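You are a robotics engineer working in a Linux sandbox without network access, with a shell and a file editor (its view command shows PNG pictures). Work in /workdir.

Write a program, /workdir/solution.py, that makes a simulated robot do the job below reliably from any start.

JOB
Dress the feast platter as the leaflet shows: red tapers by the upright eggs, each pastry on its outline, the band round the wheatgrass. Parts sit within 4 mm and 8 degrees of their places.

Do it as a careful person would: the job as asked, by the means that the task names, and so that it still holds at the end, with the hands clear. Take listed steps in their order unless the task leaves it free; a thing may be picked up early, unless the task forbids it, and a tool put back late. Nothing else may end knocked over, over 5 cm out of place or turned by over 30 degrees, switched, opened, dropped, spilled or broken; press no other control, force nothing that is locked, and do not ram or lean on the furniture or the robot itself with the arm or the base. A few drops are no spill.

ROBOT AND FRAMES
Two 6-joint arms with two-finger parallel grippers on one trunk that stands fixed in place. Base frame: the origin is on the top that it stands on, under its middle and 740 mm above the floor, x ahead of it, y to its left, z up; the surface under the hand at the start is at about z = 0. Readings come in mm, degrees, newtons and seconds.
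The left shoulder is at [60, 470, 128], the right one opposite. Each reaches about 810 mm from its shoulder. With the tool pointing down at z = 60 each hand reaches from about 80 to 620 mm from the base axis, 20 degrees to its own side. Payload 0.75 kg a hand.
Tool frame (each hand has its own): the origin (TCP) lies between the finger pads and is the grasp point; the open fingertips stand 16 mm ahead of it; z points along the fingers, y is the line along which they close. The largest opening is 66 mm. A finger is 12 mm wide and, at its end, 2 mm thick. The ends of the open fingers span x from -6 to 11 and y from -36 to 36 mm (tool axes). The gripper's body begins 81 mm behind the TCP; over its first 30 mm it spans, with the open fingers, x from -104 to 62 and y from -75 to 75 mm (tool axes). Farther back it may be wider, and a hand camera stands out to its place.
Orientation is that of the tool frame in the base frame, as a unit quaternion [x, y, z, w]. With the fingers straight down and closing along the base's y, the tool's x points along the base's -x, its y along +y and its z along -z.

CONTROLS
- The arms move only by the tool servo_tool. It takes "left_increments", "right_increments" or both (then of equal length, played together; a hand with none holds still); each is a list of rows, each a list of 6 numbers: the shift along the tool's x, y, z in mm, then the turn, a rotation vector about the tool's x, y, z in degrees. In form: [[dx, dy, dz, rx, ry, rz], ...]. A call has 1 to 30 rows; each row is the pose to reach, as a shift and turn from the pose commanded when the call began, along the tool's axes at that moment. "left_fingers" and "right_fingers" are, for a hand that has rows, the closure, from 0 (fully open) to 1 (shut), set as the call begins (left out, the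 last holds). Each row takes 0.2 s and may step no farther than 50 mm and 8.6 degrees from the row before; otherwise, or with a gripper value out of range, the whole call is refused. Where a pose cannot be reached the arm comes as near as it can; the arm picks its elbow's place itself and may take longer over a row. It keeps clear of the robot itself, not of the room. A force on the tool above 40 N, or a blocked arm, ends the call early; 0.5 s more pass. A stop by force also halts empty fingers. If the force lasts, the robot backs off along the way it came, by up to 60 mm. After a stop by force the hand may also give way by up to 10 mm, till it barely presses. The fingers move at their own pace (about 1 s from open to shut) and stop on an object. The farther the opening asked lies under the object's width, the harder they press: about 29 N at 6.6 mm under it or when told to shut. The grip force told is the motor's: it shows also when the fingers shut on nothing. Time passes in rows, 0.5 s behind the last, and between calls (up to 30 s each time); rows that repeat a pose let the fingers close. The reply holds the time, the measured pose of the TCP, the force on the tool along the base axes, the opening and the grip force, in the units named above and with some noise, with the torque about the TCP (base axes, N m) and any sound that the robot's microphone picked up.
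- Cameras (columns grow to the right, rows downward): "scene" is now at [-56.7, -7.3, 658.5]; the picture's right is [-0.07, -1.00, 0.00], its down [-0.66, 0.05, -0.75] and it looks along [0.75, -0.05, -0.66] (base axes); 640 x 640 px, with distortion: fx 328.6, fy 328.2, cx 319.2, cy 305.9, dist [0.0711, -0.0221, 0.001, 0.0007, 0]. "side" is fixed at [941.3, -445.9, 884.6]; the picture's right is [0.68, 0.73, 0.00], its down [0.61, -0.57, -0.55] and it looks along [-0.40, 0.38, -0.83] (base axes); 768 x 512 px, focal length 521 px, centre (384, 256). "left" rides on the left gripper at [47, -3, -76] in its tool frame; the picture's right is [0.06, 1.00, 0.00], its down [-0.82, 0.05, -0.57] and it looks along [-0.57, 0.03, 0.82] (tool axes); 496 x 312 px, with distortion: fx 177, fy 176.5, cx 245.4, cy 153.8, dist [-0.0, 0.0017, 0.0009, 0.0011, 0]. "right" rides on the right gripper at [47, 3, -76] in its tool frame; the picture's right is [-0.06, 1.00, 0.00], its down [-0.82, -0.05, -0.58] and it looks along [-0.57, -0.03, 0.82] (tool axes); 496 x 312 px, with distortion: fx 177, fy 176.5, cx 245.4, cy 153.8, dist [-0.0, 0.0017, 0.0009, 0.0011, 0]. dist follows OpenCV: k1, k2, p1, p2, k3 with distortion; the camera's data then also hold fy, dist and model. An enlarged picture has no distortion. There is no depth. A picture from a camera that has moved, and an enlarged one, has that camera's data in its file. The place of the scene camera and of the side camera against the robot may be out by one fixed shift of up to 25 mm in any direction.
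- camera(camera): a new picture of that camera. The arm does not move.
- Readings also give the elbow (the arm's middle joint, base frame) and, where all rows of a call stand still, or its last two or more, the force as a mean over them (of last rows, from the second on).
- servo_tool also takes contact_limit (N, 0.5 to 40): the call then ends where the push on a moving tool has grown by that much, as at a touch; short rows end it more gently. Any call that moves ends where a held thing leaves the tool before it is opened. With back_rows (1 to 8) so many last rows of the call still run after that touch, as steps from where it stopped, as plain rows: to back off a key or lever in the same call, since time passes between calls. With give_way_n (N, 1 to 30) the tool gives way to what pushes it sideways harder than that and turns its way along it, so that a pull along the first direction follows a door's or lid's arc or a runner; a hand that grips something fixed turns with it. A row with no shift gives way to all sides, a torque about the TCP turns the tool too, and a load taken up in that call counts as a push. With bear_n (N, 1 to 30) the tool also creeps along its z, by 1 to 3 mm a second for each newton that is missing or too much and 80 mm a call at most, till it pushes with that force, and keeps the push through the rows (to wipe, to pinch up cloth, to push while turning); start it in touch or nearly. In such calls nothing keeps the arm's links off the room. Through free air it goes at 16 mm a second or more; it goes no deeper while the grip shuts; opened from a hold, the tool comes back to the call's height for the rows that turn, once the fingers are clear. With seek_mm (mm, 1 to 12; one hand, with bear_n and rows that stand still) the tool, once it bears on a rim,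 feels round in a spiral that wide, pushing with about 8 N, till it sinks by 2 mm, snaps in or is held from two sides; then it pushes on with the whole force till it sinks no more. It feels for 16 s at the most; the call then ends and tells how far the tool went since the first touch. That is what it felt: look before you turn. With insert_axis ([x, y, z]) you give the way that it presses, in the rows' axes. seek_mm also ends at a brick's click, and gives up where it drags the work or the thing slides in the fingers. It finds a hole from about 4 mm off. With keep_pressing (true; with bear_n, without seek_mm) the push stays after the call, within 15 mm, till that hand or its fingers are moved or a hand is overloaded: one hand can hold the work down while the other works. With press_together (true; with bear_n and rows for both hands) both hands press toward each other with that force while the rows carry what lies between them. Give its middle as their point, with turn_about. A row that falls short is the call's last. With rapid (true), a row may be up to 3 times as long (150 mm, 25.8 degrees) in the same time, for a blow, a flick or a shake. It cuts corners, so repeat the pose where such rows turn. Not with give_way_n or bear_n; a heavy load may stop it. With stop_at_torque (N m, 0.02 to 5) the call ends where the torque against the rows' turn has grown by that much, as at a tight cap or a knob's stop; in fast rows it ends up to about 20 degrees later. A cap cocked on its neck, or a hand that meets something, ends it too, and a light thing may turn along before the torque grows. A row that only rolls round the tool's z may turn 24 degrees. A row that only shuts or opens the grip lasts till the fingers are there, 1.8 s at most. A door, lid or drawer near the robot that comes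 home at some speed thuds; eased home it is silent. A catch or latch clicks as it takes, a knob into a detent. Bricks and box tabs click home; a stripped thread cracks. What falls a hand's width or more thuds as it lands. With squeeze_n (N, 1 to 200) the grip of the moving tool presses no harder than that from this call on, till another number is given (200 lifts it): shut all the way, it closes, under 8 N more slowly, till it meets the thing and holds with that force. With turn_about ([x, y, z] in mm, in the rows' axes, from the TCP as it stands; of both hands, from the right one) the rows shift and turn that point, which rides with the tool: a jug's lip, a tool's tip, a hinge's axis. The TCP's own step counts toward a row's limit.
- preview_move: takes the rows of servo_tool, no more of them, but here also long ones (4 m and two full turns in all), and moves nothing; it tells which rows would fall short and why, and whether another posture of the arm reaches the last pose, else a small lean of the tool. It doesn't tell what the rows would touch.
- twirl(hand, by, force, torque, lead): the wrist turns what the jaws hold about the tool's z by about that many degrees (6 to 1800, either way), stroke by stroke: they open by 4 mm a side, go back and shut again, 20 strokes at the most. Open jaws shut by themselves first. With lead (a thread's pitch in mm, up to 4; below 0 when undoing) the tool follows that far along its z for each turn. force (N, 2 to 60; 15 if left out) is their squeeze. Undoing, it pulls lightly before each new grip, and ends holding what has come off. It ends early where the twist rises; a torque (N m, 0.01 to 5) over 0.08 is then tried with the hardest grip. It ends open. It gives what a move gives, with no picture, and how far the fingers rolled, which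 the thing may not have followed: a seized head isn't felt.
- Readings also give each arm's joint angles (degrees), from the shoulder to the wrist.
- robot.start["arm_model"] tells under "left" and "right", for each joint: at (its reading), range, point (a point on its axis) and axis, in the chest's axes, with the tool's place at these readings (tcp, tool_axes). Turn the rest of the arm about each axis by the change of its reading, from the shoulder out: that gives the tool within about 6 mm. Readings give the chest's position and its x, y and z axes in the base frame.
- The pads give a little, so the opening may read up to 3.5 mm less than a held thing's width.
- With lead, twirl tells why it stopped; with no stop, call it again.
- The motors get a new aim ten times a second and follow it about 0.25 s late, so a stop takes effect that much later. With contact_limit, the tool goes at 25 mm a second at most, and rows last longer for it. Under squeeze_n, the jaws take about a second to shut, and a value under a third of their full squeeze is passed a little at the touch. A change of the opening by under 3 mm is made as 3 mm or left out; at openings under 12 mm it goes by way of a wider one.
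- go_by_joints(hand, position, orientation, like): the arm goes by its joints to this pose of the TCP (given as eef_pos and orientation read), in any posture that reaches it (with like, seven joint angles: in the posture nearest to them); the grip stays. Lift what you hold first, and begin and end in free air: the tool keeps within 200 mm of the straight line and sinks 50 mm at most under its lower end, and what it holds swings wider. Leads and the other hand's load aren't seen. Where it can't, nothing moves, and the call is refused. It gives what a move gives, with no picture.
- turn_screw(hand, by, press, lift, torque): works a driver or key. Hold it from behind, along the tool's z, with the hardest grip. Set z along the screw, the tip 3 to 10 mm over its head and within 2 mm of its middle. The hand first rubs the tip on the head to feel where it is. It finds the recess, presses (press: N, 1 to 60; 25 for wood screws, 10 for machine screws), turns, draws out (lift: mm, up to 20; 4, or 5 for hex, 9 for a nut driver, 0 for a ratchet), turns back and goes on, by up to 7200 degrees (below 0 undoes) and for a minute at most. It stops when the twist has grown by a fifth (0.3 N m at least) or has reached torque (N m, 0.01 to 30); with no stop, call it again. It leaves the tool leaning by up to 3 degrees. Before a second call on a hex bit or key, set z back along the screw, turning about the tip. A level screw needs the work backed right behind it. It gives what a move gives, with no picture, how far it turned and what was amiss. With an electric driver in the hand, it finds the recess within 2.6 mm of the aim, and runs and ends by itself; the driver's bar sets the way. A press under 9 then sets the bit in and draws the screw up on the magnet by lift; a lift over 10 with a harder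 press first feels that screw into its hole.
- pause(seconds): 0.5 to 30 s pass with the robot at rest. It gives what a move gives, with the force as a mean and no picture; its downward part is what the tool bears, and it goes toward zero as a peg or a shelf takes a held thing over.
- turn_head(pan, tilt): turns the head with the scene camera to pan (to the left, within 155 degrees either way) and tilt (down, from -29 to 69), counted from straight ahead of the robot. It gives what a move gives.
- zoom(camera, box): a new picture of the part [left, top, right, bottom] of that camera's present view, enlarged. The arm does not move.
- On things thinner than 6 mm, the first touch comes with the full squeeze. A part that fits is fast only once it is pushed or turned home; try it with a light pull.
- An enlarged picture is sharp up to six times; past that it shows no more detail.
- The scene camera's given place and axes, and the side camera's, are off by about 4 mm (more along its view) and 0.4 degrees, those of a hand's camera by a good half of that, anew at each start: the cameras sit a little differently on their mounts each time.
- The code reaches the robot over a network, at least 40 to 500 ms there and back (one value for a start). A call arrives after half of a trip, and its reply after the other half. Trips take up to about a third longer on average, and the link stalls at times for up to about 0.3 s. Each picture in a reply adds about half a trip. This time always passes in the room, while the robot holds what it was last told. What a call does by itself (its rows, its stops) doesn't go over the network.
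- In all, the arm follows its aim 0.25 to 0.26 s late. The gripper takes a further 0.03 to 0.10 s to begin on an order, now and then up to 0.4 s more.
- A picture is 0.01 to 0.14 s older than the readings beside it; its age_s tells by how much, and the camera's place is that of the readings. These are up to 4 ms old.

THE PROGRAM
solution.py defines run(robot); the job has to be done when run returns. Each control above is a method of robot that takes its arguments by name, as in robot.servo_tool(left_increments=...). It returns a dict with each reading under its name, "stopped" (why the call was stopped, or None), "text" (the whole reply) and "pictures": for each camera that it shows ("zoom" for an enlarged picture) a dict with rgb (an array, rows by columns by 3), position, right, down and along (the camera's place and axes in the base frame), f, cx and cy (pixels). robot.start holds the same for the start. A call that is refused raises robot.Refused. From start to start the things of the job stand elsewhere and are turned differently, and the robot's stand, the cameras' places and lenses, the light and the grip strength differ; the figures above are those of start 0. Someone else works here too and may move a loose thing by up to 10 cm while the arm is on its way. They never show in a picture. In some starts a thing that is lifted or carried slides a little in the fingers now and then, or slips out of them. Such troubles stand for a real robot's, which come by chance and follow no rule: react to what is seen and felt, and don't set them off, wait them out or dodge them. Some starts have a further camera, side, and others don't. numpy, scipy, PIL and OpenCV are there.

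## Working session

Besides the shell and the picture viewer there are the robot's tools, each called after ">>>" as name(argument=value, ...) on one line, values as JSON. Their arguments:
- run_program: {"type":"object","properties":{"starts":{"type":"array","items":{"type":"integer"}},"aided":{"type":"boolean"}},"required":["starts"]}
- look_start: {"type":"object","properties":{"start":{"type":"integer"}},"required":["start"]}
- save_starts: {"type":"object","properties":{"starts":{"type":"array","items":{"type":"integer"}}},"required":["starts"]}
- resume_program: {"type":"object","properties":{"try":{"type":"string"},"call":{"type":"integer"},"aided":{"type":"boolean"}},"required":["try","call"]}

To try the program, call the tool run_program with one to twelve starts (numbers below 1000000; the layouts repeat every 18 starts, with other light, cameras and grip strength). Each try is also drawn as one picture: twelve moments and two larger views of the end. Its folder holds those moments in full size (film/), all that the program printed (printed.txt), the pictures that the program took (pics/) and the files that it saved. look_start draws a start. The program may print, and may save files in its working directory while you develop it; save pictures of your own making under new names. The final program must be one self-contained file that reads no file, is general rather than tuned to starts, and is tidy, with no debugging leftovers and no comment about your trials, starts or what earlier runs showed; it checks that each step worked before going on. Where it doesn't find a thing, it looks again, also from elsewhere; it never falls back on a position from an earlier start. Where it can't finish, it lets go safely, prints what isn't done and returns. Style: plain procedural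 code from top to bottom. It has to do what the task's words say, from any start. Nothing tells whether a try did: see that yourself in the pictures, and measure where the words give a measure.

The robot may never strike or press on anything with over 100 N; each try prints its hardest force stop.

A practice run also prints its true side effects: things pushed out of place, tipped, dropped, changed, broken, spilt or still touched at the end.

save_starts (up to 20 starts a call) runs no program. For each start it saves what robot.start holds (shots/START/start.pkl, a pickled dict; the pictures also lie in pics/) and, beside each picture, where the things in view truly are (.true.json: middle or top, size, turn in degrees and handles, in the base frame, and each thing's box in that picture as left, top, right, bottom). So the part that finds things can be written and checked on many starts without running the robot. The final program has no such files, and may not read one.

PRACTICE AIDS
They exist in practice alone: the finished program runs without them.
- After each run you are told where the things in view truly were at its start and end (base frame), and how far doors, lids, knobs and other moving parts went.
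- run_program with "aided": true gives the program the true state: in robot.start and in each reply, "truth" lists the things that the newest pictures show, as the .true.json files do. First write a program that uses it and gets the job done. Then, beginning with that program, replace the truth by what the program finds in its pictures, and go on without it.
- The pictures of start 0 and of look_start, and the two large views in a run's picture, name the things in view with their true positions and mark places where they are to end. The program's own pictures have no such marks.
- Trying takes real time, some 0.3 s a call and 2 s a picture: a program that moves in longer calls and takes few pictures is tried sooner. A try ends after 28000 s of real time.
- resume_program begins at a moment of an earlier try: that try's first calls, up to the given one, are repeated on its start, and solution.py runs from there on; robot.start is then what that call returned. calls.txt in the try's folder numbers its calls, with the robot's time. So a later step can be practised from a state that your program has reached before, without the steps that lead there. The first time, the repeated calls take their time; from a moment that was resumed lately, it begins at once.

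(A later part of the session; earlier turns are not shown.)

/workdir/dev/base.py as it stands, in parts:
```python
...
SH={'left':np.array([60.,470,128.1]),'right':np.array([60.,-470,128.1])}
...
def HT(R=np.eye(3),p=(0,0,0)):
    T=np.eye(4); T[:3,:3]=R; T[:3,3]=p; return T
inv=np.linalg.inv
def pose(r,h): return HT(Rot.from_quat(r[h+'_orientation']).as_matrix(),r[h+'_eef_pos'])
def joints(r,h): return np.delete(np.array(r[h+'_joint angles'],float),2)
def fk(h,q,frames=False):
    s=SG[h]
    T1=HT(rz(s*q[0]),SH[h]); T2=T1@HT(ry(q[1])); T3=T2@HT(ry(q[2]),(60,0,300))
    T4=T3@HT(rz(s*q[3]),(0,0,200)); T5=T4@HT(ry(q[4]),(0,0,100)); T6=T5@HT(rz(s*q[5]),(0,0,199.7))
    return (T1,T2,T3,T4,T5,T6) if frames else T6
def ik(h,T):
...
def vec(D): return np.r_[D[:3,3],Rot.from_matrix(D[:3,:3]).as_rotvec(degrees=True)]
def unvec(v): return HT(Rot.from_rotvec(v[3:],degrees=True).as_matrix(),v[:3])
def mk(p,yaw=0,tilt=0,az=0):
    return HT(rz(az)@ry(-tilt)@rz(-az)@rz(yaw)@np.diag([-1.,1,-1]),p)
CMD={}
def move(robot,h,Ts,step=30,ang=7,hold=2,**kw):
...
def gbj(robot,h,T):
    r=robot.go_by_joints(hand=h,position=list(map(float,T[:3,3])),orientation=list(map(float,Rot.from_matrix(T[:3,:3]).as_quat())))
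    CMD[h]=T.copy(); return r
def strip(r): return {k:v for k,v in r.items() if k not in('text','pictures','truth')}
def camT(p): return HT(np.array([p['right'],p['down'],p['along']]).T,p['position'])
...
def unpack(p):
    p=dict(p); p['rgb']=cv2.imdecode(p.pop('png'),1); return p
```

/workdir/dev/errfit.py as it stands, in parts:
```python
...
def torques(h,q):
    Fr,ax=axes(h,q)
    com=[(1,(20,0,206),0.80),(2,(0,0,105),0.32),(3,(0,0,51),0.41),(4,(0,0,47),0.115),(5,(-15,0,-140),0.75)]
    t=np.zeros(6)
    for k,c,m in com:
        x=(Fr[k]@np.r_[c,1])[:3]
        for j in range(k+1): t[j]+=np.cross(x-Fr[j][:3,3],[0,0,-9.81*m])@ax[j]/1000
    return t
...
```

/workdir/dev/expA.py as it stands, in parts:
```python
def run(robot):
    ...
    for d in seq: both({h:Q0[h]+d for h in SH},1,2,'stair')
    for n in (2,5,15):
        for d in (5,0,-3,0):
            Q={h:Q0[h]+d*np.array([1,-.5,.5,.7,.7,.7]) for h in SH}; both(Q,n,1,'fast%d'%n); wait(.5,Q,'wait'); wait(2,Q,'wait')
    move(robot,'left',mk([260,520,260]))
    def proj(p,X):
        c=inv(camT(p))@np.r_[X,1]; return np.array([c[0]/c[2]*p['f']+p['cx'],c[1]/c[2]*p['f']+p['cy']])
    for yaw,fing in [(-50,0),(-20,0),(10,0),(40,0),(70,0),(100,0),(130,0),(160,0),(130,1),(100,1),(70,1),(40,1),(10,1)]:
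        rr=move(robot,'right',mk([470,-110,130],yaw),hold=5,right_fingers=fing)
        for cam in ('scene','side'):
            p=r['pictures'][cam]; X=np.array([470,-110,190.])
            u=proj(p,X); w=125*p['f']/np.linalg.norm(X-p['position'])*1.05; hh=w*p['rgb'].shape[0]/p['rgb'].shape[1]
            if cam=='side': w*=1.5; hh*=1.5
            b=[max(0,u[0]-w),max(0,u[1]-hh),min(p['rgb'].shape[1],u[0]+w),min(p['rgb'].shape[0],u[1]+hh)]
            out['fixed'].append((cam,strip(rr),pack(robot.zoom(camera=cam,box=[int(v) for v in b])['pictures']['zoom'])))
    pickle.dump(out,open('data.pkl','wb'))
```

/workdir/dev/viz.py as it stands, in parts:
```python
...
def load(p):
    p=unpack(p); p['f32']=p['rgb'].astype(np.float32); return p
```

View /workdir/pics/a.png

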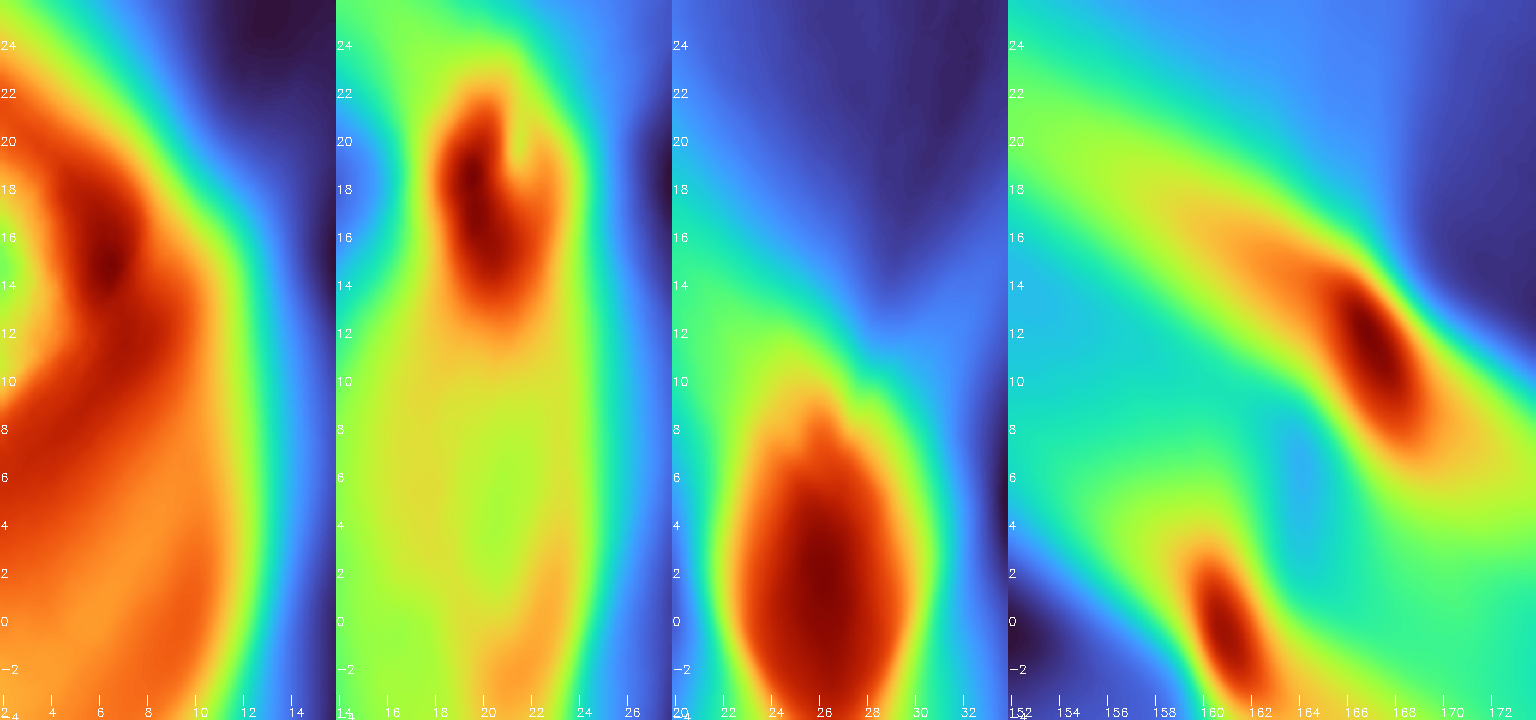

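```bash
cd /workdir && cat > /tmp/a.py <<'E'
import sys; sys.path[:0]=['/workdir/dev','/workdir']
from errfit import *
for S in (2,3,7):
    d=pickle.load(open(f'runs/003_start{S}/data.pkl','rb'))
    if S==2: print([j['range'] for j in d['start']['arm_model']['right']['joints']] if 'joints' in d['start']['arm_model']['right'] else d['start']['arm_model']['right'])
    for h in SH:
        L=[s for s in d['shots'] if s['h']==h]
        if (S,h)==(3,'left'): pass
        A=[];Y=[];OK=[]
        for a,b in zip(L,L[1:]):
            qc=ik(h,b['cmd']); v=vec(inv(b['cmd'])@a['cmd']); n=max(np.linalg.norm(v[:3])/30,np.linalg.norm(v[3:])/7)
            if n<1 or b['r']['stopped']: continue
            qp=ik(h,b['cmd']@unvec(v/n))
            if qp is None: continue
            dq=qc-qp; t=torques(h,qc); y=joints(b['r'],h)-qc
            if np.abs(y).max()>5: continue
            A.append(np.c_[np.ones(6),t,np.sign(dq),np.abs(t)*np.sign(dq)]); Y.append(y); OK.append(np.abs(dq)>0.6)
        A=np.array(A);Y=np.array(Y);OK=np.array(OK); s=f'{S} {h:5s}'
        for j in range(6):
            cols=[0,1,2,3] if j in(1,) else [0,1,2] if j in (2,3,4) else [0,2]
            a=A[OK[:,j],j][:,cols]; c=np.linalg.lstsq(a,Y[OK[:,j],j],rcond=None)[0]
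            s+=f' |q{j+1} {c} {np.std(Y[OK[:,j],j]-a@c):.2f}'
        print(s)
print(A[:,:,1].mean(0),A[:,:,1].std(0))
E
python3 /tmp/a.py
```

```text
{'at': [53.03, 22.72, 0.0, 56.24, 0.06, 102.05, 52.65], 'range': [[-175.0, 175.0], [-104.0, 70.0], [0.0, 0.0], [2.0, 178.0], [-175.0, 175.0], [-105.0, 126.0], [-175.0, 175.0]], 'point': [[60.0, -470.0, -48.0], [60.0, -470.0, 0.0], [60.0, -470.0, 0.0], [162.7, -333.5, 253.7], [280.8, -176.7, 292.0], [339.8, -98.3, 311.2], [338.6, -99.7, 206.4]], 'axis': [[0.0, 0.0, 1.0], [-0.799, 0.6013, 0.0], [0.0, 0.0, 0.0], [-0.799, 0.6013, 0.0], [0.5902, 0.7842, 0.1914], [-0.7991, 0.6012, 0.0011], [-0.0115, -0.0135, -0.9998]], 'slides': [False, False, False, False, False, False, False], 'tcp': [337.6, -101.0, 111.5], 'tool_axes': [[-0.9999, -0.0061, 0.0108], [-0.0063, 0.9999, -0.0135], [-0.0107, -0.0135, -0.9999]]}
2 left  |q1 [-0.96  0.05] 1.06 |q2 [ 1.84 -0.33 -0.65  0.09] 1.63 |q3 [-19.12   4.79  -0.2 ] 1.00 |q4 [1.04 1.72 0.07] 1.15 |q5 [ 0.36 -1.48  0.06] 0.63 |q6 [-0.91 -0.08] 1.09
2 right |q1 [-0.17 -0.05] 0.13 |q2 [ 1.32  0.02  0.51 -0.15] 0.31 |q3 [-2.45  0.65 -0.44] 0.46 |q4 [ 0.    1.11 -0.16] 0.10 |q5 [-0.1   1.59 -0.12] 0.30 |q6 [-0.16 -0.22] 0.20
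3 left  |q1 [ 0.02 -0.03] 0.12 |q2 [ 0.41  0.11 -0.06 -0.1 ] 0.25 |q3 [ 3.27 -0.73 -0.45] 0.39 |q4 [-0.04  1.09 -0.1 ] 0.17 |q5 [-0.2   1.27 -0.16] 0.26 |q6 [ 0.01 -0.22] 0.22
3 right |q1 [ 0.01 -0.09] 0.13 |q2 [ 0.77  0.07  0.63 -0.18] 0.26 |q3 [-3.35  0.92 -0.43] 0.51 |q4 [ 0.    0.79 -0.14] 0.14 |q5 [ 0.01  0.45 -0.16] 0.32 |q6 [-0.08 -0.28] 0.19
7 left  |q1 [ 0.02 -0.09] 0.12 |q2 [ 0.91  0.04 -0.17 -0.08] 0.16 |q3 [-14.93   3.8   -0.48] 0.29 |q4 [-0.06  1.14 -0.17] 0.12 |q5 [ 0.19 -0.69 -0.18] 0.26 |q6 [ 0.08 -0.24] 0.23
7 right |q1 [ 0.05 -0.07] 0.16 |q2 [ 0.06  0.15 -0.88  0.01] 0.30 |q3 [ 0.97 -0.18 -0.39] 0.48 |q4 [-0.12  0.72 -0.19] 0.13 |q5 [ 0.04  0.79 -0.22] 0.28 |q6 [ 0.07 -0.13] 0.19
[ 0.    7.98  3.99 -0.05  0.15  0.  ] [0.   1.1  0.09 0.14 0.07 0.03]
```

```bash
cd /workdir && cat > dev/expB.py <<'E'
def run(robot):
    r=robot.start
    for h in SH: CMD[h]=pose(r,h)
    h='right'; T=mk([480,-200,160],40); move(robot,h,T); gbj(robot,h,T)
    np.set_printoptions(precision=2,suppress=True,linewidth=190)
    def show(tag,r): print(tag,r['time'],joints(r,h)-ik(h,CMD[h]),pose(r,h)[:3,3]-CMD[h][:3,3],r['right_contact_force'])
    for n in (1,1,1,1,1,1,4,4,4,4,15,15,15):
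        show('zero%d'%n,robot.servo_tool(right_increments=[[0,0,0,0,0,0]]*n))
    for k in range(8):
        row=[0,0,0.02*(-1)**k,0,0,0]; CMD[h]=CMD[h]@unvec(row)
        show('tiny',robot.servo_tool(right_increments=[row]))
    for k in range(8):
        row=[0,0,3,0,0,0]; CMD[h]=CMD[h]@unvec(row)
        show('down3',robot.servo_tool(right_increments=[row]))
    for k in range(6):
        row=[0,0,3,0,0,0]; CMD[h]=CMD[h]@unvec(row)
        show('down3lim',robot.servo_tool(right_increments=[row],contact_limit=30))
    for k in range(4):
        show('gbj',gbj(robot,h,HT(p=(0,0,-3))@CMD[h]))
E
cat dev/base.py dev/expB.py > solution.py
```

```text
(no output)
```

>>> run_program(starts=[2], aided=true)

```text
start 2: the program ran to its end; ended at 54 s after 41 calls; force stops 0; side effects: none; picture: runs/005_start2/film.png
truly, at the start (base frame, mm): copper feast platter middle [520.0, -40.0, 13.0], turned 90.0 degrees; wheatgrass pot middle [693.0, -345.0, 49.0], turned -51.0 degrees; red band middle [522.0, -264.0, 19.0], turned -67.0 degrees; red taper middle [385.0, -435.0, 55.0], turned 90.0 degrees; red taper middle [385.0, -285.0, 55.0], turned 90.0 degrees; red taper middle [438.0, -360.0, 55.0], turned 90.0 degrees; yellow taper middle [385.0, -360.0, 55.0], turned 90.0 degrees; yellow taper middle [438.0, -435.0, 55.0], turned 90.0 degrees; yellow taper middle [438.0, -285.0, 55.0], turned 90.0 degrees; feast egg middle [600.0, -438.0, 39.0], turned 90.0 degrees; feast egg middle [600.0, -360.0, 39.0], turned 90.0 degrees; feast egg middle [709.0, -260.0, 19.0], turned 87.0 degrees; saffron pakhlava middle [400.0, 205.0, 24.0], turned 180.0 degrees; saffron pakhlava middle [400.0, 280.0, 24.0], turned 180.0 degrees; saffron pakhlava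 middle [400.0, 355.0, 24.0], turned 180.0 degrees; saffron pakhlava middle [523.0, 175.0, 24.0], turned -90.0 degrees
truly, at the end (base frame, mm): copper feast platter middle [520.0, -40.0, 13.0], turned 90.0 degrees; wheatgrass pot middle [693.0, -345.0, 49.0], turned -51.0 degrees; red band middle [522.0, -264.0, 19.0], turned -67.0 degrees; red taper middle [385.0, -435.0, 55.0], turned 90.0 degrees; red taper middle [385.0, -285.0, 55.0], turned 90.0 degrees; red taper middle [438.0, -360.0, 55.0], turned 90.0 degrees; yellow taper middle [385.0, -360.0, 55.0], turned 90.0 degrees; yellow taper middle [438.0, -435.0, 55.0], turned 90.0 degrees; yellow taper middle [438.0, -285.0, 55.0], turned 90.0 degrees; feast egg middle [600.0, -438.0, 39.0], turned 90.0 degrees; feast egg middle [600.0, -360.0, 39.0], turned 90.0 degrees; feast egg middle [709.0, -260.0, 19.0], turned 87.0 degrees; saffron pakhlava middle [400.0, 205.0, 24.0], turned 180.0 degrees; saffron pakhlava middle [400.0, 280.0, 24.0], turned 180.0 degrees; saffron pakhlava middle [400.0, 355.0, 24.0], turned 180.0 degrees; saffron pakhlava middle [523.0, 175.0, 24.0], turned -90.0 degrees
.2, 0.6, 3.1]
zero4 16.1 [-0.04  0.36  0.04  0.    0.1  -0.04] [-0.4 -0.7 -3.2] [0.7, 0.1, 2.3]
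zero15 19.9 [-0.04  0.36  0.04  0.    0.1  -0.04] [-0.4 -0.7 -3.3] [-0.4, -0.2, 3.8]
zero15 23.8 [-0.04  0.36  0.04  0.    0.1  -0.04] [-0.4 -0.7 -3.3] [1.3, -0.4, 2.6]
zero15 27.6 [-0.04  0.36  0.04  0.    0.1  -0.04] [-0.4 -0.7 -3.3] [1.0, 0.8, 3.1]
tiny 28.6 [-0.04  0.36  0.04  0.    0.1  -0.04] [-0.4  -0.7  -3.28] [0.8, -0.2, 2.0]
tiny 29.6 [-0.04  0.36  0.04  0.    0.1  -0.04] [-0.4 -0.7 -3.3] [1.0, 0.3, 2.9]
tiny 30.6 [-0.04  0.36  0.04  0.    0.1  -0.04] [-0.4  -0.7  -3.28] [-0.1, 0.5, 2.7]
tiny 31.7 [-0.04  0.36  0.04  0.    0.1  -0.04] [-0.4 -0.7 -3.3] [0.4, 0.5, 3.8]
tiny 32.7 [-0.04  0.36  0.04  0.    0.1  -0.04] [-0.4  -0.7  -3.28] [0.3, 0.2, 3.5]
tiny 33.7 [-0.04  0.36  0.04  0.    0.1  -0.04] [-0.4 -0.7 -3.3] [-0.3, -1.2, 3.1]
tiny 34.7 [-0.04  0.36  0.04  0.    0.1  -0.04] [-0.4  -0.7  -3.28] [0.4, -0.4, 4.3]
tiny 35.8 [-0.04  0.36  0.04  0.    0.1  -0.04] [-0.4 -0.7 -3.3] [1.0, 1.2, 2.8]
down3 36.8 [-0.04  0.36 -0.02  0.    0.27 -0.04] [-0.4 -0.7 -2.8] [2.2, 1.8, 4.1]
down3 37.8 [-0.04  0.34  0.02  0.    0.13 -0.04] [-0.3 -0.9 -3.2] [2.2, 1.4, 3.8]
down3 38.8 [-0.04  0.32  0.38  0.   -0.01 -0.04] [-1.2 -1.1 -4.8] [2.8, 1.9, 3.3]
down3 39.8 [-0.04  0.3   0.05  0.    0.15 -0.04] [-0.5 -0.8 -2.7] [2.1, 1.4, 4.1]
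down3 40.9 [-0.04  0.47 -0.27  0.    0.3  -0.04] [ 0.  -0.4 -2.3] [1.7, 0.5, 4.7]
down3 41.9 [-0.04  0.43  0.12  0.    0.15 -0.04] [-0.9 -1.  -3.7] [3.1, 0.9, 4.1]
down3 42.9 [-0.04  0.38 -0.17  0.    0.19 -0.04] [-0.1 -0.6 -2.5] [1.1, 0.6, 4.2]
down3 43.9 [-0.04  0.33 -0.06  0.    0.23 -0.04] [-0.4 -0.7 -2.5] [1.4, 1.1, 4.5]
down3lim 44.9 [-0.04  0.47 -0.34  0.    0.37 -0.04] [-0.1 -0.3 -2.2] [1.4, 0.3, 4.0]
down3lim 46.0 [-0.04  0.61 -0.51  0.    0.5  -0.04] [ 0.2  0.  -2. ] [1.7, 0.5, 3.0]
down3lim 47.0 [-0.04  0.54 -0.17  0.    0.23 -0.04] [-0.1 -0.2 -3.2] [2.0, 0.8, 3.9]
down3lim 48.0 [-0.04  0.76 -0.51  0.    0.36 -0.04] [ 0.4  0.3 -3.5] [1.3, -0.1, 3.7]
down3lim 49.0 [-0.04  0.68 -0.55  0.    0.38 -0.04] [ 0.3  0.2 -2.9] [2.4, 1.2, 3.8]
down3lim 50.0 [-0.04  0.59 -0.19  0.    0.3  -0.04] [-0.6 -0.3 -3.7] [2.7, 1.6, 2.2]
gbj 51.1 [-0.04  0.5  -0.21  0.    0.31 -0.04] [-0.3 -0.4 -3.1] [2.3, 0.8, 4.1]
gbj 52.1 [-0.04  0.4  -0.12  0.    0.22 -0.04] [-0.4 -0.4 -3.2] [2.0, 1.2, 2.7]
gbj 53.1 [-0.04  0.49 -0.23  0.    0.23 -0.04] [-0.5 -0.3 -2.9] [2.2, 2.2, 3.3]
gbj 54.1 [-0.04  0.38 -0.12  0.    0.14 -0.04] [-0.6 -0.4 -3. ] [2.2, 0.5, 3.9]
```

```bash
cd /workdir
mkdir -p src && cat > src/p1_base.py <<'E'
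"""Dress the feast platter: wheatgrass, band, tapers, eggs, pakhlava, shekerbura.

Neither arm reaches the far side of the platter, so both hands turn it by its rim
between placements and turn it back at the end. Units are mm and degrees.
"""
import itertools

import cv2
import numpy as np
from scipy.spatial import ConvexHull
from scipy.spatial.transform import Rotation

inv, norm = np.linalg.inv, np.linalg.norm
HANDS = ("left", "right")
OTHER = {"left": "right", "right": "left"}
ARM = {}
LENS = {}
WORLD = {}


class Trouble(Exception):
    """A step did not work."""


# ---------------------------------------------------------------- geometry

def frame(position=(0, 0, 0), rotation=np.eye(3)):
    position, rotation = np.asarray(position, float), np.asarray(rotation, float)
    pose = np.zeros(np.broadcast_shapes(position.shape[:-1], rotation.shape[:-2]) + (4, 4))
    pose[..., :3, :3], pose[..., :3, 3], pose[..., 3, 3] = rotation, position, 1
    return pose


def turn(axis, angle):
    angle = np.radians(angle)
    k = "xyz".index(axis)
    i, j = (k + 1) % 3, (k + 2) % 3
    pose = np.zeros(np.shape(angle) + (4, 4))
    pose[..., k, k] = pose[..., 3, 3] = 1
    pose[..., i, i] = pose[..., j, j] = np.cos(angle)
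    pose[..., j, i], pose[..., i, j] = np.sin(angle), -np.sin(angle)
    return pose


def shift(x=0.0, y=0.0, z=0.0):
    return frame(np.stack(np.broadcast_arrays(x, y, z), -1))


def to_row(pose):
    return np.r_[pose[:3, 3], Rotation.from_matrix(pose[:3, :3]).as_rotvec(degrees=True)]


def from_row(row):
    return frame(row[:3], Rotation.from_rotvec(row[3:], degrees=True).as_matrix())


def apply(pose, points):
    return np.asarray(points, float) @ pose[:3, :3].T + pose[:3, 3]


def unit(vectors):
    return vectors / np.maximum(norm(vectors, axis=-1, keepdims=True), 1e-9)


def wrap(angle, period=360):
    return (angle + period / 2) % period - period / 2


def heading(vector):
    return np.degrees(np.arctan2(vector[..., 1], vector[..., 0]))


def angle_between(a, b):
    return np.degrees(np.arccos(np.clip(np.sum(unit(np.asarray(a)) * unit(np.asarray(b)), -1), -1, 1)))


def circle(radius, height, count):
    angles = np.arange(count) * 2 * np.pi / count
    return np.c_[radius * np.cos(angles), radius * np.sin(angles), np.full(count, float(height))]


def pointing_down(position, yaw=0.0, lean=0.0, azimuth=0.0):
    """Tool pose whose fingers point down, tipped by lean towards the azimuth."""
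    return (frame(position) @ turn("z", azimuth) @ turn("y", -np.asarray(lean))
            @ turn("z", np.subtract(yaw, azimuth)) @ turn("y", 180))


# ---------------------------------------------------------------- the arms' kinematics

SIDE = {"left": -1.0, "right": 1.0}
SHOULDER = {"left": np.array([60.0, 470, 128]), "right": np.array([60.0, -470, 128])}
UPPER_ARM, FOREARM, HAND_LENGTH = np.hypot(60, 300), 300.0, 199.7
ELBOW_SET = np.degrees(np.arctan2(60, 300))
JOINT_LOW = np.array([-120, -60, 26, -125, 12, -168])
JOINT_HIGH = np.array([120, 67, 150, 125, 122, 168])


def links(hand, q):
    """Frames of the six joints and of the tool, as the robot reckons them."""
    side, q = SIDE[hand], np.asarray(q)
    steps = (frame(SHOULDER[hand]) @ turn("z", side * q[..., 0]), turn("y", q[..., 1]),
             shift(60, 0, 300) @ turn("y", q[..., 2]), turn("z", side * q[..., 3]),
             shift(z=FOREARM) @ turn("y", q[..., 4]), turn("z", side * q[..., 5]), shift(z=HAND_LENGTH))
    return list(itertools.accumulate(steps, np.matmul))


def link_angles(hand, pose):
    """The inverse of links; out of reach the elbow comes out straight."""
    side = SIDE[hand]
    wrist = pose[..., :3, 3] - HAND_LENGTH * pose[..., :3, 2] - SHOULDER[hand]
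    azimuth, span = heading(wrist), np.minimum(norm(wrist, axis=-1), UPPER_ARM + FOREARM - 1e-6)
    bend = np.degrees(np.arccos((span ** 2 - UPPER_ARM ** 2 - FOREARM ** 2) / (2 * UPPER_ARM * FOREARM)))
    inner = np.degrees(np.arccos((span ** 2 + UPPER_ARM ** 2 - FOREARM ** 2) / (2 * UPPER_ARM * span)))
    upper = angle_between(wrist, [0, 0, 1]) - inner
    rest = turn("y", -upper - bend) @ turn("z", -azimuth) @ pose
    return np.stack([side * azimuth, upper - ELBOW_SET, bend + ELBOW_SET, side * heading(rest[..., :, 2]),
                     np.degrees(np.arccos(np.clip(rest[..., 2, 2], -1, 1))),
                     side * np.degrees(np.arctan2(rest[..., 2, 1], -rest[..., 2, 0]))], -1)


def tool_at(hand, q):
    """Where the tool truly is at these joint readings."""
    return ARM[hand]["base"] @ links(hand, q + ARM[hand]["offsets"])[-1]


def joints_for(hand, pose):
    return link_angles(hand, inv(ARM[hand]["base"]) @ pose) - ARM[hand]["offsets"]


def joint_margin(hand, q):
    """How many degrees the posture is inside the range that is worked in."""
    straight = q[..., 2] + ARM[hand]["offsets"][2] - JOINT_LOW[2] + 3
    return np.minimum(np.minimum(q - JOINT_LOW, JOINT_HIGH - q).min(-1), straight)


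def tool(hand):
    return tool_at(hand, ARM[hand]["q"])


# ---------------------------------------------------------------- moving soft joints

FRICTION = np.array([0.1, 0.85, 0.43, 0.15, 0.17, 0.2])
SAG = np.array([0, 1.0, 0.3, 0.45, 0.3, 0])


def reading_pose(reply, hand):
    return frame(reply[hand + "_eef_pos"], Rotation.from_quat(reply[hand + "_orientation"]).as_matrix())


def note(reply):
    for hand in HANDS:
        ARM[hand].update(q=link_angles(hand, reading_pose(reply, hand)), gap=reply[hand + "_finger_gap"],
                         angles=np.delete(reply[hand + "_joint angles"], 2))
    return reply


def lag_terms(hand, q, way):
    """Per joint: a constant, its share of the weight and its direction of travel."""
    parts = links(hand, q)
    weights = {1: ((20, 0, 206), 0.8), 2: ((0, 0, 170), 0.8), 5: ((-15, 0, 55), 0.85)}
    load = np.zeros(6)
    for joint, axis in ((1, parts[1][:3, 1]), (2, parts[2][:3, 1]), (3, SIDE[hand] * parts[3][:3, 2]),
                        (4, parts[4][:3, 1])):
        for link, (centre, mass) in weights.items():
            if link >= joint:
                lever = apply(parts[link], centre) - parts[joint][:3, 3]
                load[joint] += np.cross(lever, [0, 0, -mass]) @ axis
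    return np.c_[np.ones(6), load / [1, 850, 400, 50, 50, 1], way]


def learn_lag(hand, aim, way):
    """Update the model of how far each joint comes to rest from its command."""
    arm = ARM[hand]
    terms = lag_terms(hand, arm["angles"], way)
    for j in np.nonzero(way)[0]:
        surprise = aim[j] - arm["angles"][j] - terms[j] @ arm["lag"][j]
        spread = arm["lag_spread"][j] + np.diag([0.015, 0.005, 0.005]) ** 2
        gain = spread @ terms[j] / (terms[j] @ spread @ terms[j] + (0.1 + 0.3 * FRICTION[j]) ** 2)
        arm["lag"][j] += gain * np.clip(surprise, -1, 1)
        arm["lag_spread"][j] = spread - np.outer(gain, terms[j] @ spread)


def anchor(robot, hand):
    """Tell the arm a pose outright, so that later increments count from a known command."""
    arm = ARM[hand]
    arm["sent"] = links(hand, arm["q"] + np.sum(lag_terms(hand, arm["q"], np.zeros(6)) * arm["lag"], 1))[-1]
    note(robot.go_by_joints(hand=hand, position=arm["sent"][:3, 3].tolist(),
                            orientation=Rotation.from_matrix(arm["sent"][:3, :3]).as_quat().tolist(),
                            like=np.insert(arm["angles"], 2, 0).tolist()))


def commands(hand, path):
    """Poses to command so that the joints follow the path in spite of sag and friction."""
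    arm = ARM[hand]
    rest, way, poses = arm["q"].copy(), np.zeros(6), []
    for q in path:
        moving = np.abs(q - rest) > 0.04
        way, rest = np.where(moving, np.sign(q - rest), way), np.where(moving, q, rest)
        aim = q + np.sum(lag_terms(hand, q, way) * arm["lag"], 1)
        poses.append(links(hand, aim)[-1])
    travelled = np.abs(path[-1] - [arm["q"], *path][max(0, len(path) - 4)]) > 0.5
    return poses, aim, way * travelled


def drive(robot, paths, free=True, **options):
    """Play a list of joint postures for each hand, together; returns why it stopped, if it did."""
    count = max(len(path) for path in paths.values())
    plans = {hand: commands(hand, path) for hand, path in paths.items()}
    rows = {hand: [] for hand in paths}
    for k in range(count + 1):
        last = {hand: (rows[hand] or [ARM[hand]["sent"]])[-1] for hand in paths}
        steps = {hand: to_row(inv(last[hand]) @ plans[hand][0][min(k, len(paths[hand]) - 1)]) for hand in paths}
        pieces = 1 + int(max(max(norm(step[:3]) / 48, norm(step[3:]) / 8.4) for step in steps.values()))
        for hand in paths:
            rows[hand] += [last[hand] @ from_row(steps[hand] * (n + 1) / pieces) for n in range(pieces)]
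    for first in range(0, len(rows[hand]), 30):
        batch = {hand + "_increments": [to_row(inv(ARM[hand]["sent"]) @ pose).tolist()
                                        for pose in rows[hand][first:first + 30]] for hand in paths}
        reply = note(robot.servo_tool(**batch, **options))
        for hand in paths:
            ARM[hand]["sent"] = reading_pose(reply, hand) if reply["stopped"] else rows[hand][first:first + 30][-1]
        if reply["stopped"]:
            return reply["stopped"]
    for hand in paths:
        if free:
            learn_lag(hand, *plans[hand][1:])
    return None


def line(hand, start, end, pace, spin=5.0):
    """Joint postures along a straight move, at most pace mm and spin degrees a row."""
    step = to_row(inv(start) @ end)
    count = 1 + int(max(norm(step[:3]) / pace, norm(step[3:]) / spin))
    return list(joints_for(hand, np.array([start @ from_row(step * (k + 1) / count) for k in range(count)])))


def settle(robot, hand, pose, within=0.8, height=1.2, tries=5):
    """Correct the tool until it stands at the pose; returns what is left of the error."""
    extra = np.zeros(3)
    for attempt in range(tries + 1):
        error = tool(hand)[:3, 3] - pose[:3, 3]
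        skew = norm(to_row(inv(pose) @ tool(hand))[3:])
        if attempt == tries or (norm(error[:2]) < within and abs(error[2]) < height and skew < 1.2):
            return error
        if attempt:
            extra = np.clip(extra - 0.5 * error, -2, 2)
        stopped = drive(robot, {hand: [joints_for(hand, frame(extra) @ pose)]})
        if stopped:
            raise Trouble(f"the {hand} hand was stopped: {stopped}")


def closure(gap):
    return float(np.clip(1 - gap / 66, 0, 1))


def fingers(robot, gaps, squeeze=None, rows=5):
    """Set the opening of one or both hands while the arms stand still."""
    options = {} if squeeze is None else {"squeeze_n": squeeze}
    for hand, gap in gaps.items():
        options.update({hand + "_increments": [[0.0] * 6] * rows, hand + "_fingers": closure(gap)})
    return note(robot.servo_tool(**options))["stopped"]
E
cat > src/p2_see.py <<'E'


# ---------------------------------------------------------------- pictures

def given_pose(picture):
    axes = np.array([picture["right"], picture["down"], picture["along"]], float).T
    return frame(picture["position"], Rotation.from_matrix(axes).as_matrix())


def camera_pose(camera):
    return WORLD["scene"] if camera == "scene" else tool(camera) @ ARM[camera]["mount"]


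def project(view, points):
    local = apply(inv(view["pose"]), points)
    return local[..., :2] / np.maximum(local[..., 2:], 1) * view["f"] + view["centre"]


def rays(view, pixels):
    local = (np.asarray(pixels, float) - view["centre"]) / view["f"]
    return unit(np.concatenate([local, np.ones(local.shape[:-1] + (1,))], -1) @ view["pose"][:3, :3].T)


def at_height(view, pixels, height):
    """The points at that height which the pixels show."""
    ray, eye = rays(view, pixels), view["pose"][:3, 3]
    return eye + ray * (height - eye[2]) / np.minimum(ray[..., 2:], -1e-3)


def sample(image, pixels):
    """Interpolated values at the pixels, not-a-number outside the picture."""
    flat = pixels.reshape(-1, 2).astype(np.float32) - 0.5
    grid = np.pad(flat, ((0, 1000 - len(flat) % 1000), (0, 0))).reshape(-1, 1000, 2)
    values = cv2.remap(image, grid[..., 0], grid[..., 1], cv2.INTER_LINEAR, borderValue=(np.nan,) * 4)
    return values.reshape((-1,) + image.shape[2:])[:len(flat)].reshape(pixels.shape[:-1] + image.shape[2:])


def look(robot, camera, points=None):
    """An enlarged picture that takes in the given points, or the whole view."""
    lens = LENS[camera]
    size = np.array(lens["rgb"].shape[1::-1], float)
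    middle, part = size / 2, 1.0
    if points is not None:
        local = apply(inv(camera_pose(camera)), points)
        flat = np.clip(local[:, :2] / np.maximum(local[:, 2:], 10), -1.6, 1.6)
        k1, k2 = np.asarray(lens.get("dist", (0, 0)))[:2]
        square = np.sum(flat ** 2, 1, keepdims=True)
        pixels = np.clip(flat * (1 + k1 * square + k2 * square ** 2) * lens["f"] + [lens["cx"], lens["cy"]], 0, size)
        part = np.clip(np.max(np.ptp(pixels, axis=0) / size), 1 / 6, 1)
        middle = np.clip((pixels.min(0) + pixels.max(0)) / 2, part * size / 2, size - part * size / 2)
    box = np.r_[middle - part * size / 2, middle + part * size / 2].round().astype(int).tolist()
    return as_view(camera, robot.zoom(camera=camera, box=box)["pictures"]["zoom"])


def as_view(camera, picture):
    view = dict(camera=camera, image=picture["rgb"].astype(np.float32) * LENS[camera]["gain"], f=picture["f"],
                centre=np.array([picture["cx"], picture["cy"]]), pose=WORLD["scene"])
    if camera != "scene":
        view["q"] = link_angles(camera, given_pose(picture) @ inv(ARM[camera]["given_mount"]))
        view["tool"] = tool_at(camera, view["q"])
        view["pose"] = view["tool"] @ ARM[camera]["mount"]
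    return view


def around(centre, radius, low=0.0, high=0.0):
    """Points that span an upright cylinder, to aim a picture at."""
    return np.vstack([circle(radius, low, 12), circle(radius, high, 12)]) + [centre[0], centre[1], 0]


def top_view(view, centre, half, height, scale):
    """The picture laid flat at a height: columns run along x, rows along y."""
    ticks = np.arange(-half, half + scale / 2, scale)
    x, y = np.meshgrid(centre[0] + ticks, centre[1] + ticks)
    return sample(view["image"], project(view, np.stack([x, y, np.full(x.shape, height)], -1)))


def edge_points(corners, spacing):
    """Points along a closed anticlockwise outline, and its outward normals there."""
    points, normals = [], []
    for a, b in zip(corners, np.roll(corners, -1, 0)):
        count = max(1, int(norm(b - a) / spacing))
        points += [a + (b - a) * (k + 0.5) / count for k in range(count)]
        normals += [unit(np.r_[b[1] - a[1], a[0] - b[0], np.zeros(len(a) - 2)])] * count
    return np.array(points), np.array(normals)


def peak_offset(score, offsets):
    """Where each row of scores peaks, between the samples, and how high."""
    k = np.argmax(score[:, 1:-1], 1) + 1
    before, top, after = (score[np.arange(len(k)), k + n] for n in (-1, 0, 1))
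    nudge = np.clip(0.5 * (before - after) / np.minimum(before - 2 * top + after, -1e-6), -1, 1)
    return offsets[k] + nudge * (offsets[1] - offsets[0]), top, k


def jacobian(function, count, step=1e-3):
    value = function(np.zeros(count))
    return value, np.array([(function(step * e) - value) / step for e in np.eye(count)]).T


# ---------------------------------------------------------------- the platter

FLOOR = 4.0
DIAMOND_MARK = np.array([[86.2, 0, 0], [122, -21.8, 0], [157.8, 0, 0], [122, 21.8, 0]])
MOON_MARK = np.array([[105.6 + 39 * np.cos(a), 37.3 * np.sin(a), 0] for a in np.radians(np.arange(-90, 91, 7.5))])
MARKS = ([apply(turn("z", a), DIAMOND_MARK) for a in range(30, 360, 60)]
         + [apply(turn("z", a), MOON_MARK) for a in range(0, 360, 120)])
MARK_POINTS, MARK_NORMALS = (np.vstack(part) for part in zip(*[edge_points(mark, 2.5) for mark in MARKS]))


def mark_edges(view, platter, reach):
    """Find the white outlines' edges near where they are expected."""
    points, normals = apply(platter, MARK_POINTS), MARK_NORMALS @ platter[:3, :3].T
    pixels = project(view, points)
    along = unit(project(view, points + np.cross([0, 0, 0.5], normals)) - pixels)
    across = along[:, ::-1] * [1, -1]
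    across *= np.sign(np.sum(across * (project(view, points + 0.5 * normals) - pixels), 1))[:, None]
    offsets = np.arange(-reach - 3, reach + 3.01, 0.5)
    colours = np.nan_to_num(sample(view["image"], pixels[:, None] + across[:, None] * offsets[:, None]))
    inside, outside = colours[:, :-12], colours[:, 12:]
    fitting = ((inside[..., 2] > 0.6 * inside[..., 0]) & (inside[..., 2] > 50) & (outside[..., 0] > 45)
               & (outside[..., 2] < 0.55 * inside[..., 2]) & (outside[..., 1] < 0.72 * outside[..., 0]))
    drop = colours[:, 5:-7, 2] - colours[:, 7:-5, 2]
    found, strength, k = peak_offset(drop * cv2.dilate(np.uint8(fitting), np.ones((1, 3))), offsets[6:-6])
    good = (strength > 12) & fitting[np.arange(len(k)), k]
    return good, pixels + across * found[:, None], across


def fit_marks(view, platter, spread, reaches):
    """Adjust the platter's pose to one picture; returns it, its information and the edges that agree."""
    start, bias = platter, np.zeros(2)
    prior = np.diag(1 / np.r_[spread, 0.3, 0.3] ** 2)
    for reach in reaches:
        good, found, across = mark_edges(view, platter, reach)
        if good.sum() < 12:
            return start, prior[:6, :6], 0
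        for _ in range(3):
            def misfit(change):
                points = MARK_POINTS[good] + MARK_NORMALS[good] * (bias[0] + change[6])
                pixels = project(view, apply(platter @ from_row(change[:6]), points))
                return np.sum((pixels - found[good]) * across[good], 1) + bias[1] + change[7]
            error, slope = jacobian(misfit, 8)
            weight = 1 / (0.3 * (1 + (4 * error / reach) ** 2)) ** 2
            information = slope.T @ (slope * weight[:, None]) + prior
            gone = np.r_[to_row(inv(start) @ platter), bias]
            change = -np.linalg.solve(information, slope.T @ (weight * error) + prior @ gone)
            platter, bias = platter @ from_row(change[:6]), bias + change[6:]
    return platter, inv(inv(information)[:6, :6]), int(np.sum(np.abs(error) < 0.8))


def paleness(image):
    """High on the white outlines, low on copper, nothing where the picture is dark."""
    share = image[..., 2] / (image[..., 0] + 5)
    return np.nan_to_num(np.where(image.max(-1) > 45, np.clip(share, 0.2, 0.85) - 0.5, 0)).astype(np.float32)


def search_platter(view, centre, half, yaws):
    """The platter's rough pose, by matching its pattern over a wide area."""
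    flat = paleness(top_view(view, centre, half + 180, FLOOR, 3))
    best = (-np.inf, None)
    for yaw in yaws:
        pattern = np.zeros((121, 121), np.float32)
        cv2.circle(pattern, (60, 60), 59, 0.4, -1)
        cv2.circle(pattern, (60, 60), 55, -0.4, -1)
        for mark in MARKS:
            cv2.fillPoly(pattern, [np.int32((apply(turn("z", yaw), mark)[:, :2] / 3 + 60) * 16)], 1.0, shift=4)
        _, score, _, at = cv2.minMaxLoc(cv2.matchTemplate(flat, pattern, cv2.TM_CCORR))
        if score > best[0]:
            best = (score, shift(*(np.asarray(centre[:2]) - half + 3 * np.array(at)), FLOOR) @ turn("z", yaw))
    return best[1]


def balance(camera, view, platter):
    """Set the camera's colour gains so that the outlines come out an even white."""
    colours = sample(view["image"], project(view, apply(platter, MARK_POINTS - 5 * MARK_NORMALS)))
    colours = colours[np.nan_to_num(colours[:, 2] / (colours[:, 0] + 5)) > 0.55]
    colours = colours[colours[:, 0] > 60]
    LENS[camera]["gain"] = LENS[camera]["gain"] * np.float32(200 / np.median(colours, 0))


def level_world(robot):
    """Find the platter and correct the scene camera's pose so that the platter lies level on the table."""
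    centre = np.array([510.0, 0])
    for half in (180, 300):
        view = look(robot, "scene", around(centre, half + 150))
        platter = search_platter(view, centre, half, range(-60, 60, 3))
        view = look(robot, "scene", around(platter[:3, 3], 185))
        platter, _, count = fit_marks(view, platter, [10, 10, 20, 1, 1, 3], (16, 10, 6, 3))
        if count > 150:
            break
    else:
        raise Trouble("the platter was not found")
    balance("scene", view, platter)
    view = look(robot, "scene", around(platter[:3, 3], 170))
    platter = fit_marks(view, platter, [10, 10, 20, 1, 1, 3], (4, 2, 2))[0]
    level = shift(*platter[:2, 3], FLOOR) @ turn("z", heading(platter[:3, 0]))
    WORLD.update(scene=level @ inv(platter) @ WORLD["scene"], platter=level)
E
cat > /tmp/a.py <<'E'
import sys,pickle,time; sys.path[:0]=['/workdir/dev','/workdir']
exec(open('/workdir/src/p1_base.py').read()+open('/workdir/src/p2_see.py').read())
from base import unpack
import base as B
np.set_printoptions(precision=2,suppress=True,linewidth=190)
q=np.array([30,20,60,15,70,-40.]); 
for h in HANDS: print(np.abs(links(h,q)[-1]-B.fk(h,q)).max(), link_angles(h,links(h,q)[-1]))
print(np.abs(pointing_down([1,2,3],10,20,30)-B.mk([1,2,3],10,20,30)).max())
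for S in (2,3,7):
    d=pickle.load(open(f'/workdir/runs/003_start{S}/data.pkl','rb'))
    p=unpack(d['fixed'][0][1]); LENS['scene']=dict(gain=np.ones(3,np.float32)); WORLD['scene']=given_pose(p)
    v=as_view('scene',p); t=time.time(); P=search_platter(v,[510,0],180,range(-60,60,3)); t1=time.time()
    P2,H,n=fit_marks(v,P,[10,10,20,1,1,3],(16,10,6,3)); print(to_row(P),to_row(P2),n,t1-t,time.time()-t1)
    balance('scene',v,P2); v=as_view('scene',p);P2,H,n=fit_marks(v,P2,[10,10,20,1,1,3],(4,2,2)); print(LENS['scene']['gain'],to_row(P2),n,np.sqrt(np.diag(inv(H))),len(MARK_POINTS))
E
python3 /tmp/a.py
```

```text
0.0999999999999659 [ 30.  20.  60.  15.  70. -40.]
0.0999999999999659 [ 30.  20.  60.  15.  70. -40.]
1.6653345369377348e-16
[534. -51.   4.   0.   0.   0.] [525.16 -51.6   13.89  -0.23   0.1    0.19] 571 0.0770881175994873 0.01656961441040039
[1.05 1.13 1.28] [525.15 -51.6   13.9   -0.23   0.1    0.19] 573 [0.09 0.02 0.1  0.02 0.01 0.01] 579
[549. -45.   4.   0.   0.   0.] [536.1  -44.77  16.32   0.15   0.23  -0.32] 573 0.06936192512512207 0.015680313110351562
[0.97 1.01 1.1 ] [536.1  -44.77  16.32   0.15   0.23  -0.32] 572 [0.1  0.02 0.1  0.01 0.01 0.01] 579
[477.   9.   4.   0.   0.   3.] [465.52  10.11  16.35  -0.12   0.23   3.11] 574 0.06959843635559082 0.015709400177001953
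[1.24 1.2  1.23] [465.5   10.11  16.38  -0.13   0.23   3.11] 574 [0.08 0.01 0.09 0.02 0.01 0.01] 579
```

```bash
cd /workdir && cat > /tmp/a.py <<'E'
import sys,pickle,time; sys.path[:0]=['/workdir/dev','/workdir']
exec(open('/workdir/src/p1_base.py').read()+open('/workdir/src/p2_see.py').read())
np.set_printoptions(precision=2,suppress=True,linewidth=190)
rng=np.random.default_rng(0); h='right'
ARM[h]=dict(base=np.eye(4),offsets=np.zeros(6))
M=frame([47,3,-76],Rotation.from_matrix(np.array([[-.06,1,0],[-.82,-.05,-.58],[-.57,-.03,.82]]).T).as_matrix())
P=shift(520,-10,4)
def tl(q,v): return frame(SHOULDER[h])@from_row(v[6:12])@frame(-SHOULDER[h])@links(h,q+v[:6])[-1]
cand=[]
az0=heading(P[:3,3]-SHOULDER[h])
while len(cand)<500:
    back,side,z=rng.choice(np.arange(0,280,20)),rng.choice(np.arange(-220,101,20)),rng.choice(np.arange(140,261,20))
    yaw,lean,az=rng.choice(np.arange(-150,151,15)),rng.choice(np.arange(0,51,10)),rng.choice(np.arange(-180,180,30))
    T=P@turn('z',az0)@pointing_down([-back,side,z],yaw,lean,az); q=joints_for(h,T)
    if joint_margin(h,q)<8 or q[0]>48: continue
    if apply(T,[[-104,0,-110],[0,75,-81],[0,-75,-81]])[:,2].min()<135: continue
    v=dict(pose=T@M,f=177,centre=np.array([245,154])); u=project(v,apply(P,MARK_POINTS))
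    vis=(u[:,0]>5)&(u[:,0]<490)&(u[:,1]>5)&(u[:,1]<307)&~((u[:,1]>112)&(np.abs(u[:,0]-245)>45+(u[:,1]-112)*.45))
    if vis.mean()<0.6 or (T@M)[2,2]>-0.55: continue
    e,Jm=jacobian(lambda c:np.sum((project(v,apply(P@from_row(c),MARK_POINTS[vis]))-u[vis])*unit(project(v,apply(P,MARK_POINTS[vis]+MARK_NORMALS[vis]))-u[vis]),1),6)
    Cv=inv(Jm.T@Jm/.09)*9+np.diag([.15]*3+[.04]*3)**2
    e,J=jacobian(lambda c:to_row(inv(P)@tl(q,c)@M@from_row(c[12:])@inv(T@M)@P),18)
    cand.append(((back,side,z,yaw,lean,az),q,J.T@inv(Cv)@J))
W=[]
while len(W)<150:
    T=pointing_down([rng.uniform(340,700),rng.uniform(-450,0),rng.uniform(20,80)],rng.uniform(-100,140),rng.uniform(0,35),rng.uniform(-60,100)); q=joints_for(h,T)
    if joint_margin(h,q)>0: W.append(jacobian(lambda c:tl(q,c)[:3,3],18)[1])
W=np.array(W); G=np.einsum('nij,nik->jk',W,W)/len(W)
H0=np.diag(1/np.r_[[3]*6,15,15,3,.6,.6,.6,1.5,1.5,5,.25,.25,.25]**2)
cost=lambda s:np.trace(inv(H0+sum(cand[i][2] for i in s))@G)**.5
for n in (5,7,9):
    s=list(range(n))
    for rep in range(3):
        for k in range(n): s[k]=min([i for i in range(len(cand)) if i not in s[:k]+s[k+1:]],key=lambda i:cost(s[:k]+[i]+s[k+1:]))
    C=inv(H0+sum(cand[i][2] for i in s)); print(n,cost(s),np.sqrt(np.einsum('nij,jk,nik->ni',W,C,W).mean(0)),np.sqrt(np.diag(C))[12:])
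    if n>5:
        for i in sorted(s,key=lambda i:cand[i][1][5]): print([int(x) for x in cand[i][0]],cand[i][1])
E
python3 /tmp/a.py
```

```text
5 0.5019926439994276 [0.22 0.2  0.41] [0.31 0.31 0.23 0.05 0.15 0.2 ]
7 0.41264525160745763 [0.19 0.16 0.33] [0.27 0.19 0.17 0.03 0.14 0.2 ]
[80, -200, 260, 90, 50, -60] [ 37.22  29.63  54.   -41.23  66.73 -91.23]
[120, -20, 140, 90, 10, -120] [ 46.05  43.56  39.43  -8.75 102.07 -90.41]
[140, -40, 160, 15, 40, 90] [ 26.75  39.64  51.07  38.46 101.05 -29.63]
[260, -180, 140, -30, 30, 30] [  7.9    7.49 102.11  31.54  61.71 -20.21]
[120, 20, 160, -15, 20, 0] [47.48 21.24 75.3  -0.95 63.47 17.75]
[20, 0, 160, -150, 50, 60] [ 31.55  50.81  35.12  48.2   80.09 133.92]
[180, -40, 140, 150, 50, 30] [ 25.99   6.9  112.27  61.32  41.23 149.54]
9 0.3539279053540539 [0.16 0.13 0.29] [0.27 0.17 0.17 0.03 0.14 0.2 ]
[200, -40, 180, 105, 40, 0] [  37.92   -3.82  112.15    8.55   32.17 -117.69]
[60, -140, 140, 90, 50, -30] [ 37.11  24.85  85.15 -38.59  27.53 -70.08]
[180, -220, 260, 45, 30, -90] [ 30.68  28.2   47.74 -29.11  95.19 -64.31]
[140, -40, 160, 15, 40, 90] [ 26.75  39.64  51.07  38.46 101.05 -29.63]
[240, -120, 140, -60, 50, 30] [  9.75   4.05 116.09  60.42  53.12 -10.95]
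[240, 40, 140, -15, 20, 150] [45.71 23.27 75.99 10.16 98.   15.6 ]
[60, 80, 140, -105, 50, 30] [45.44 24.06 86.45 45.72 31.86 73.92]
[20, 0, 160, -150, 50, 60] [ 31.55  50.81  35.12  48.2   80.09 133.92]
[240, -220, 200, 150, 40, 30] [  1.49  11.29  88.98  40.52  71.57 156.01]
```

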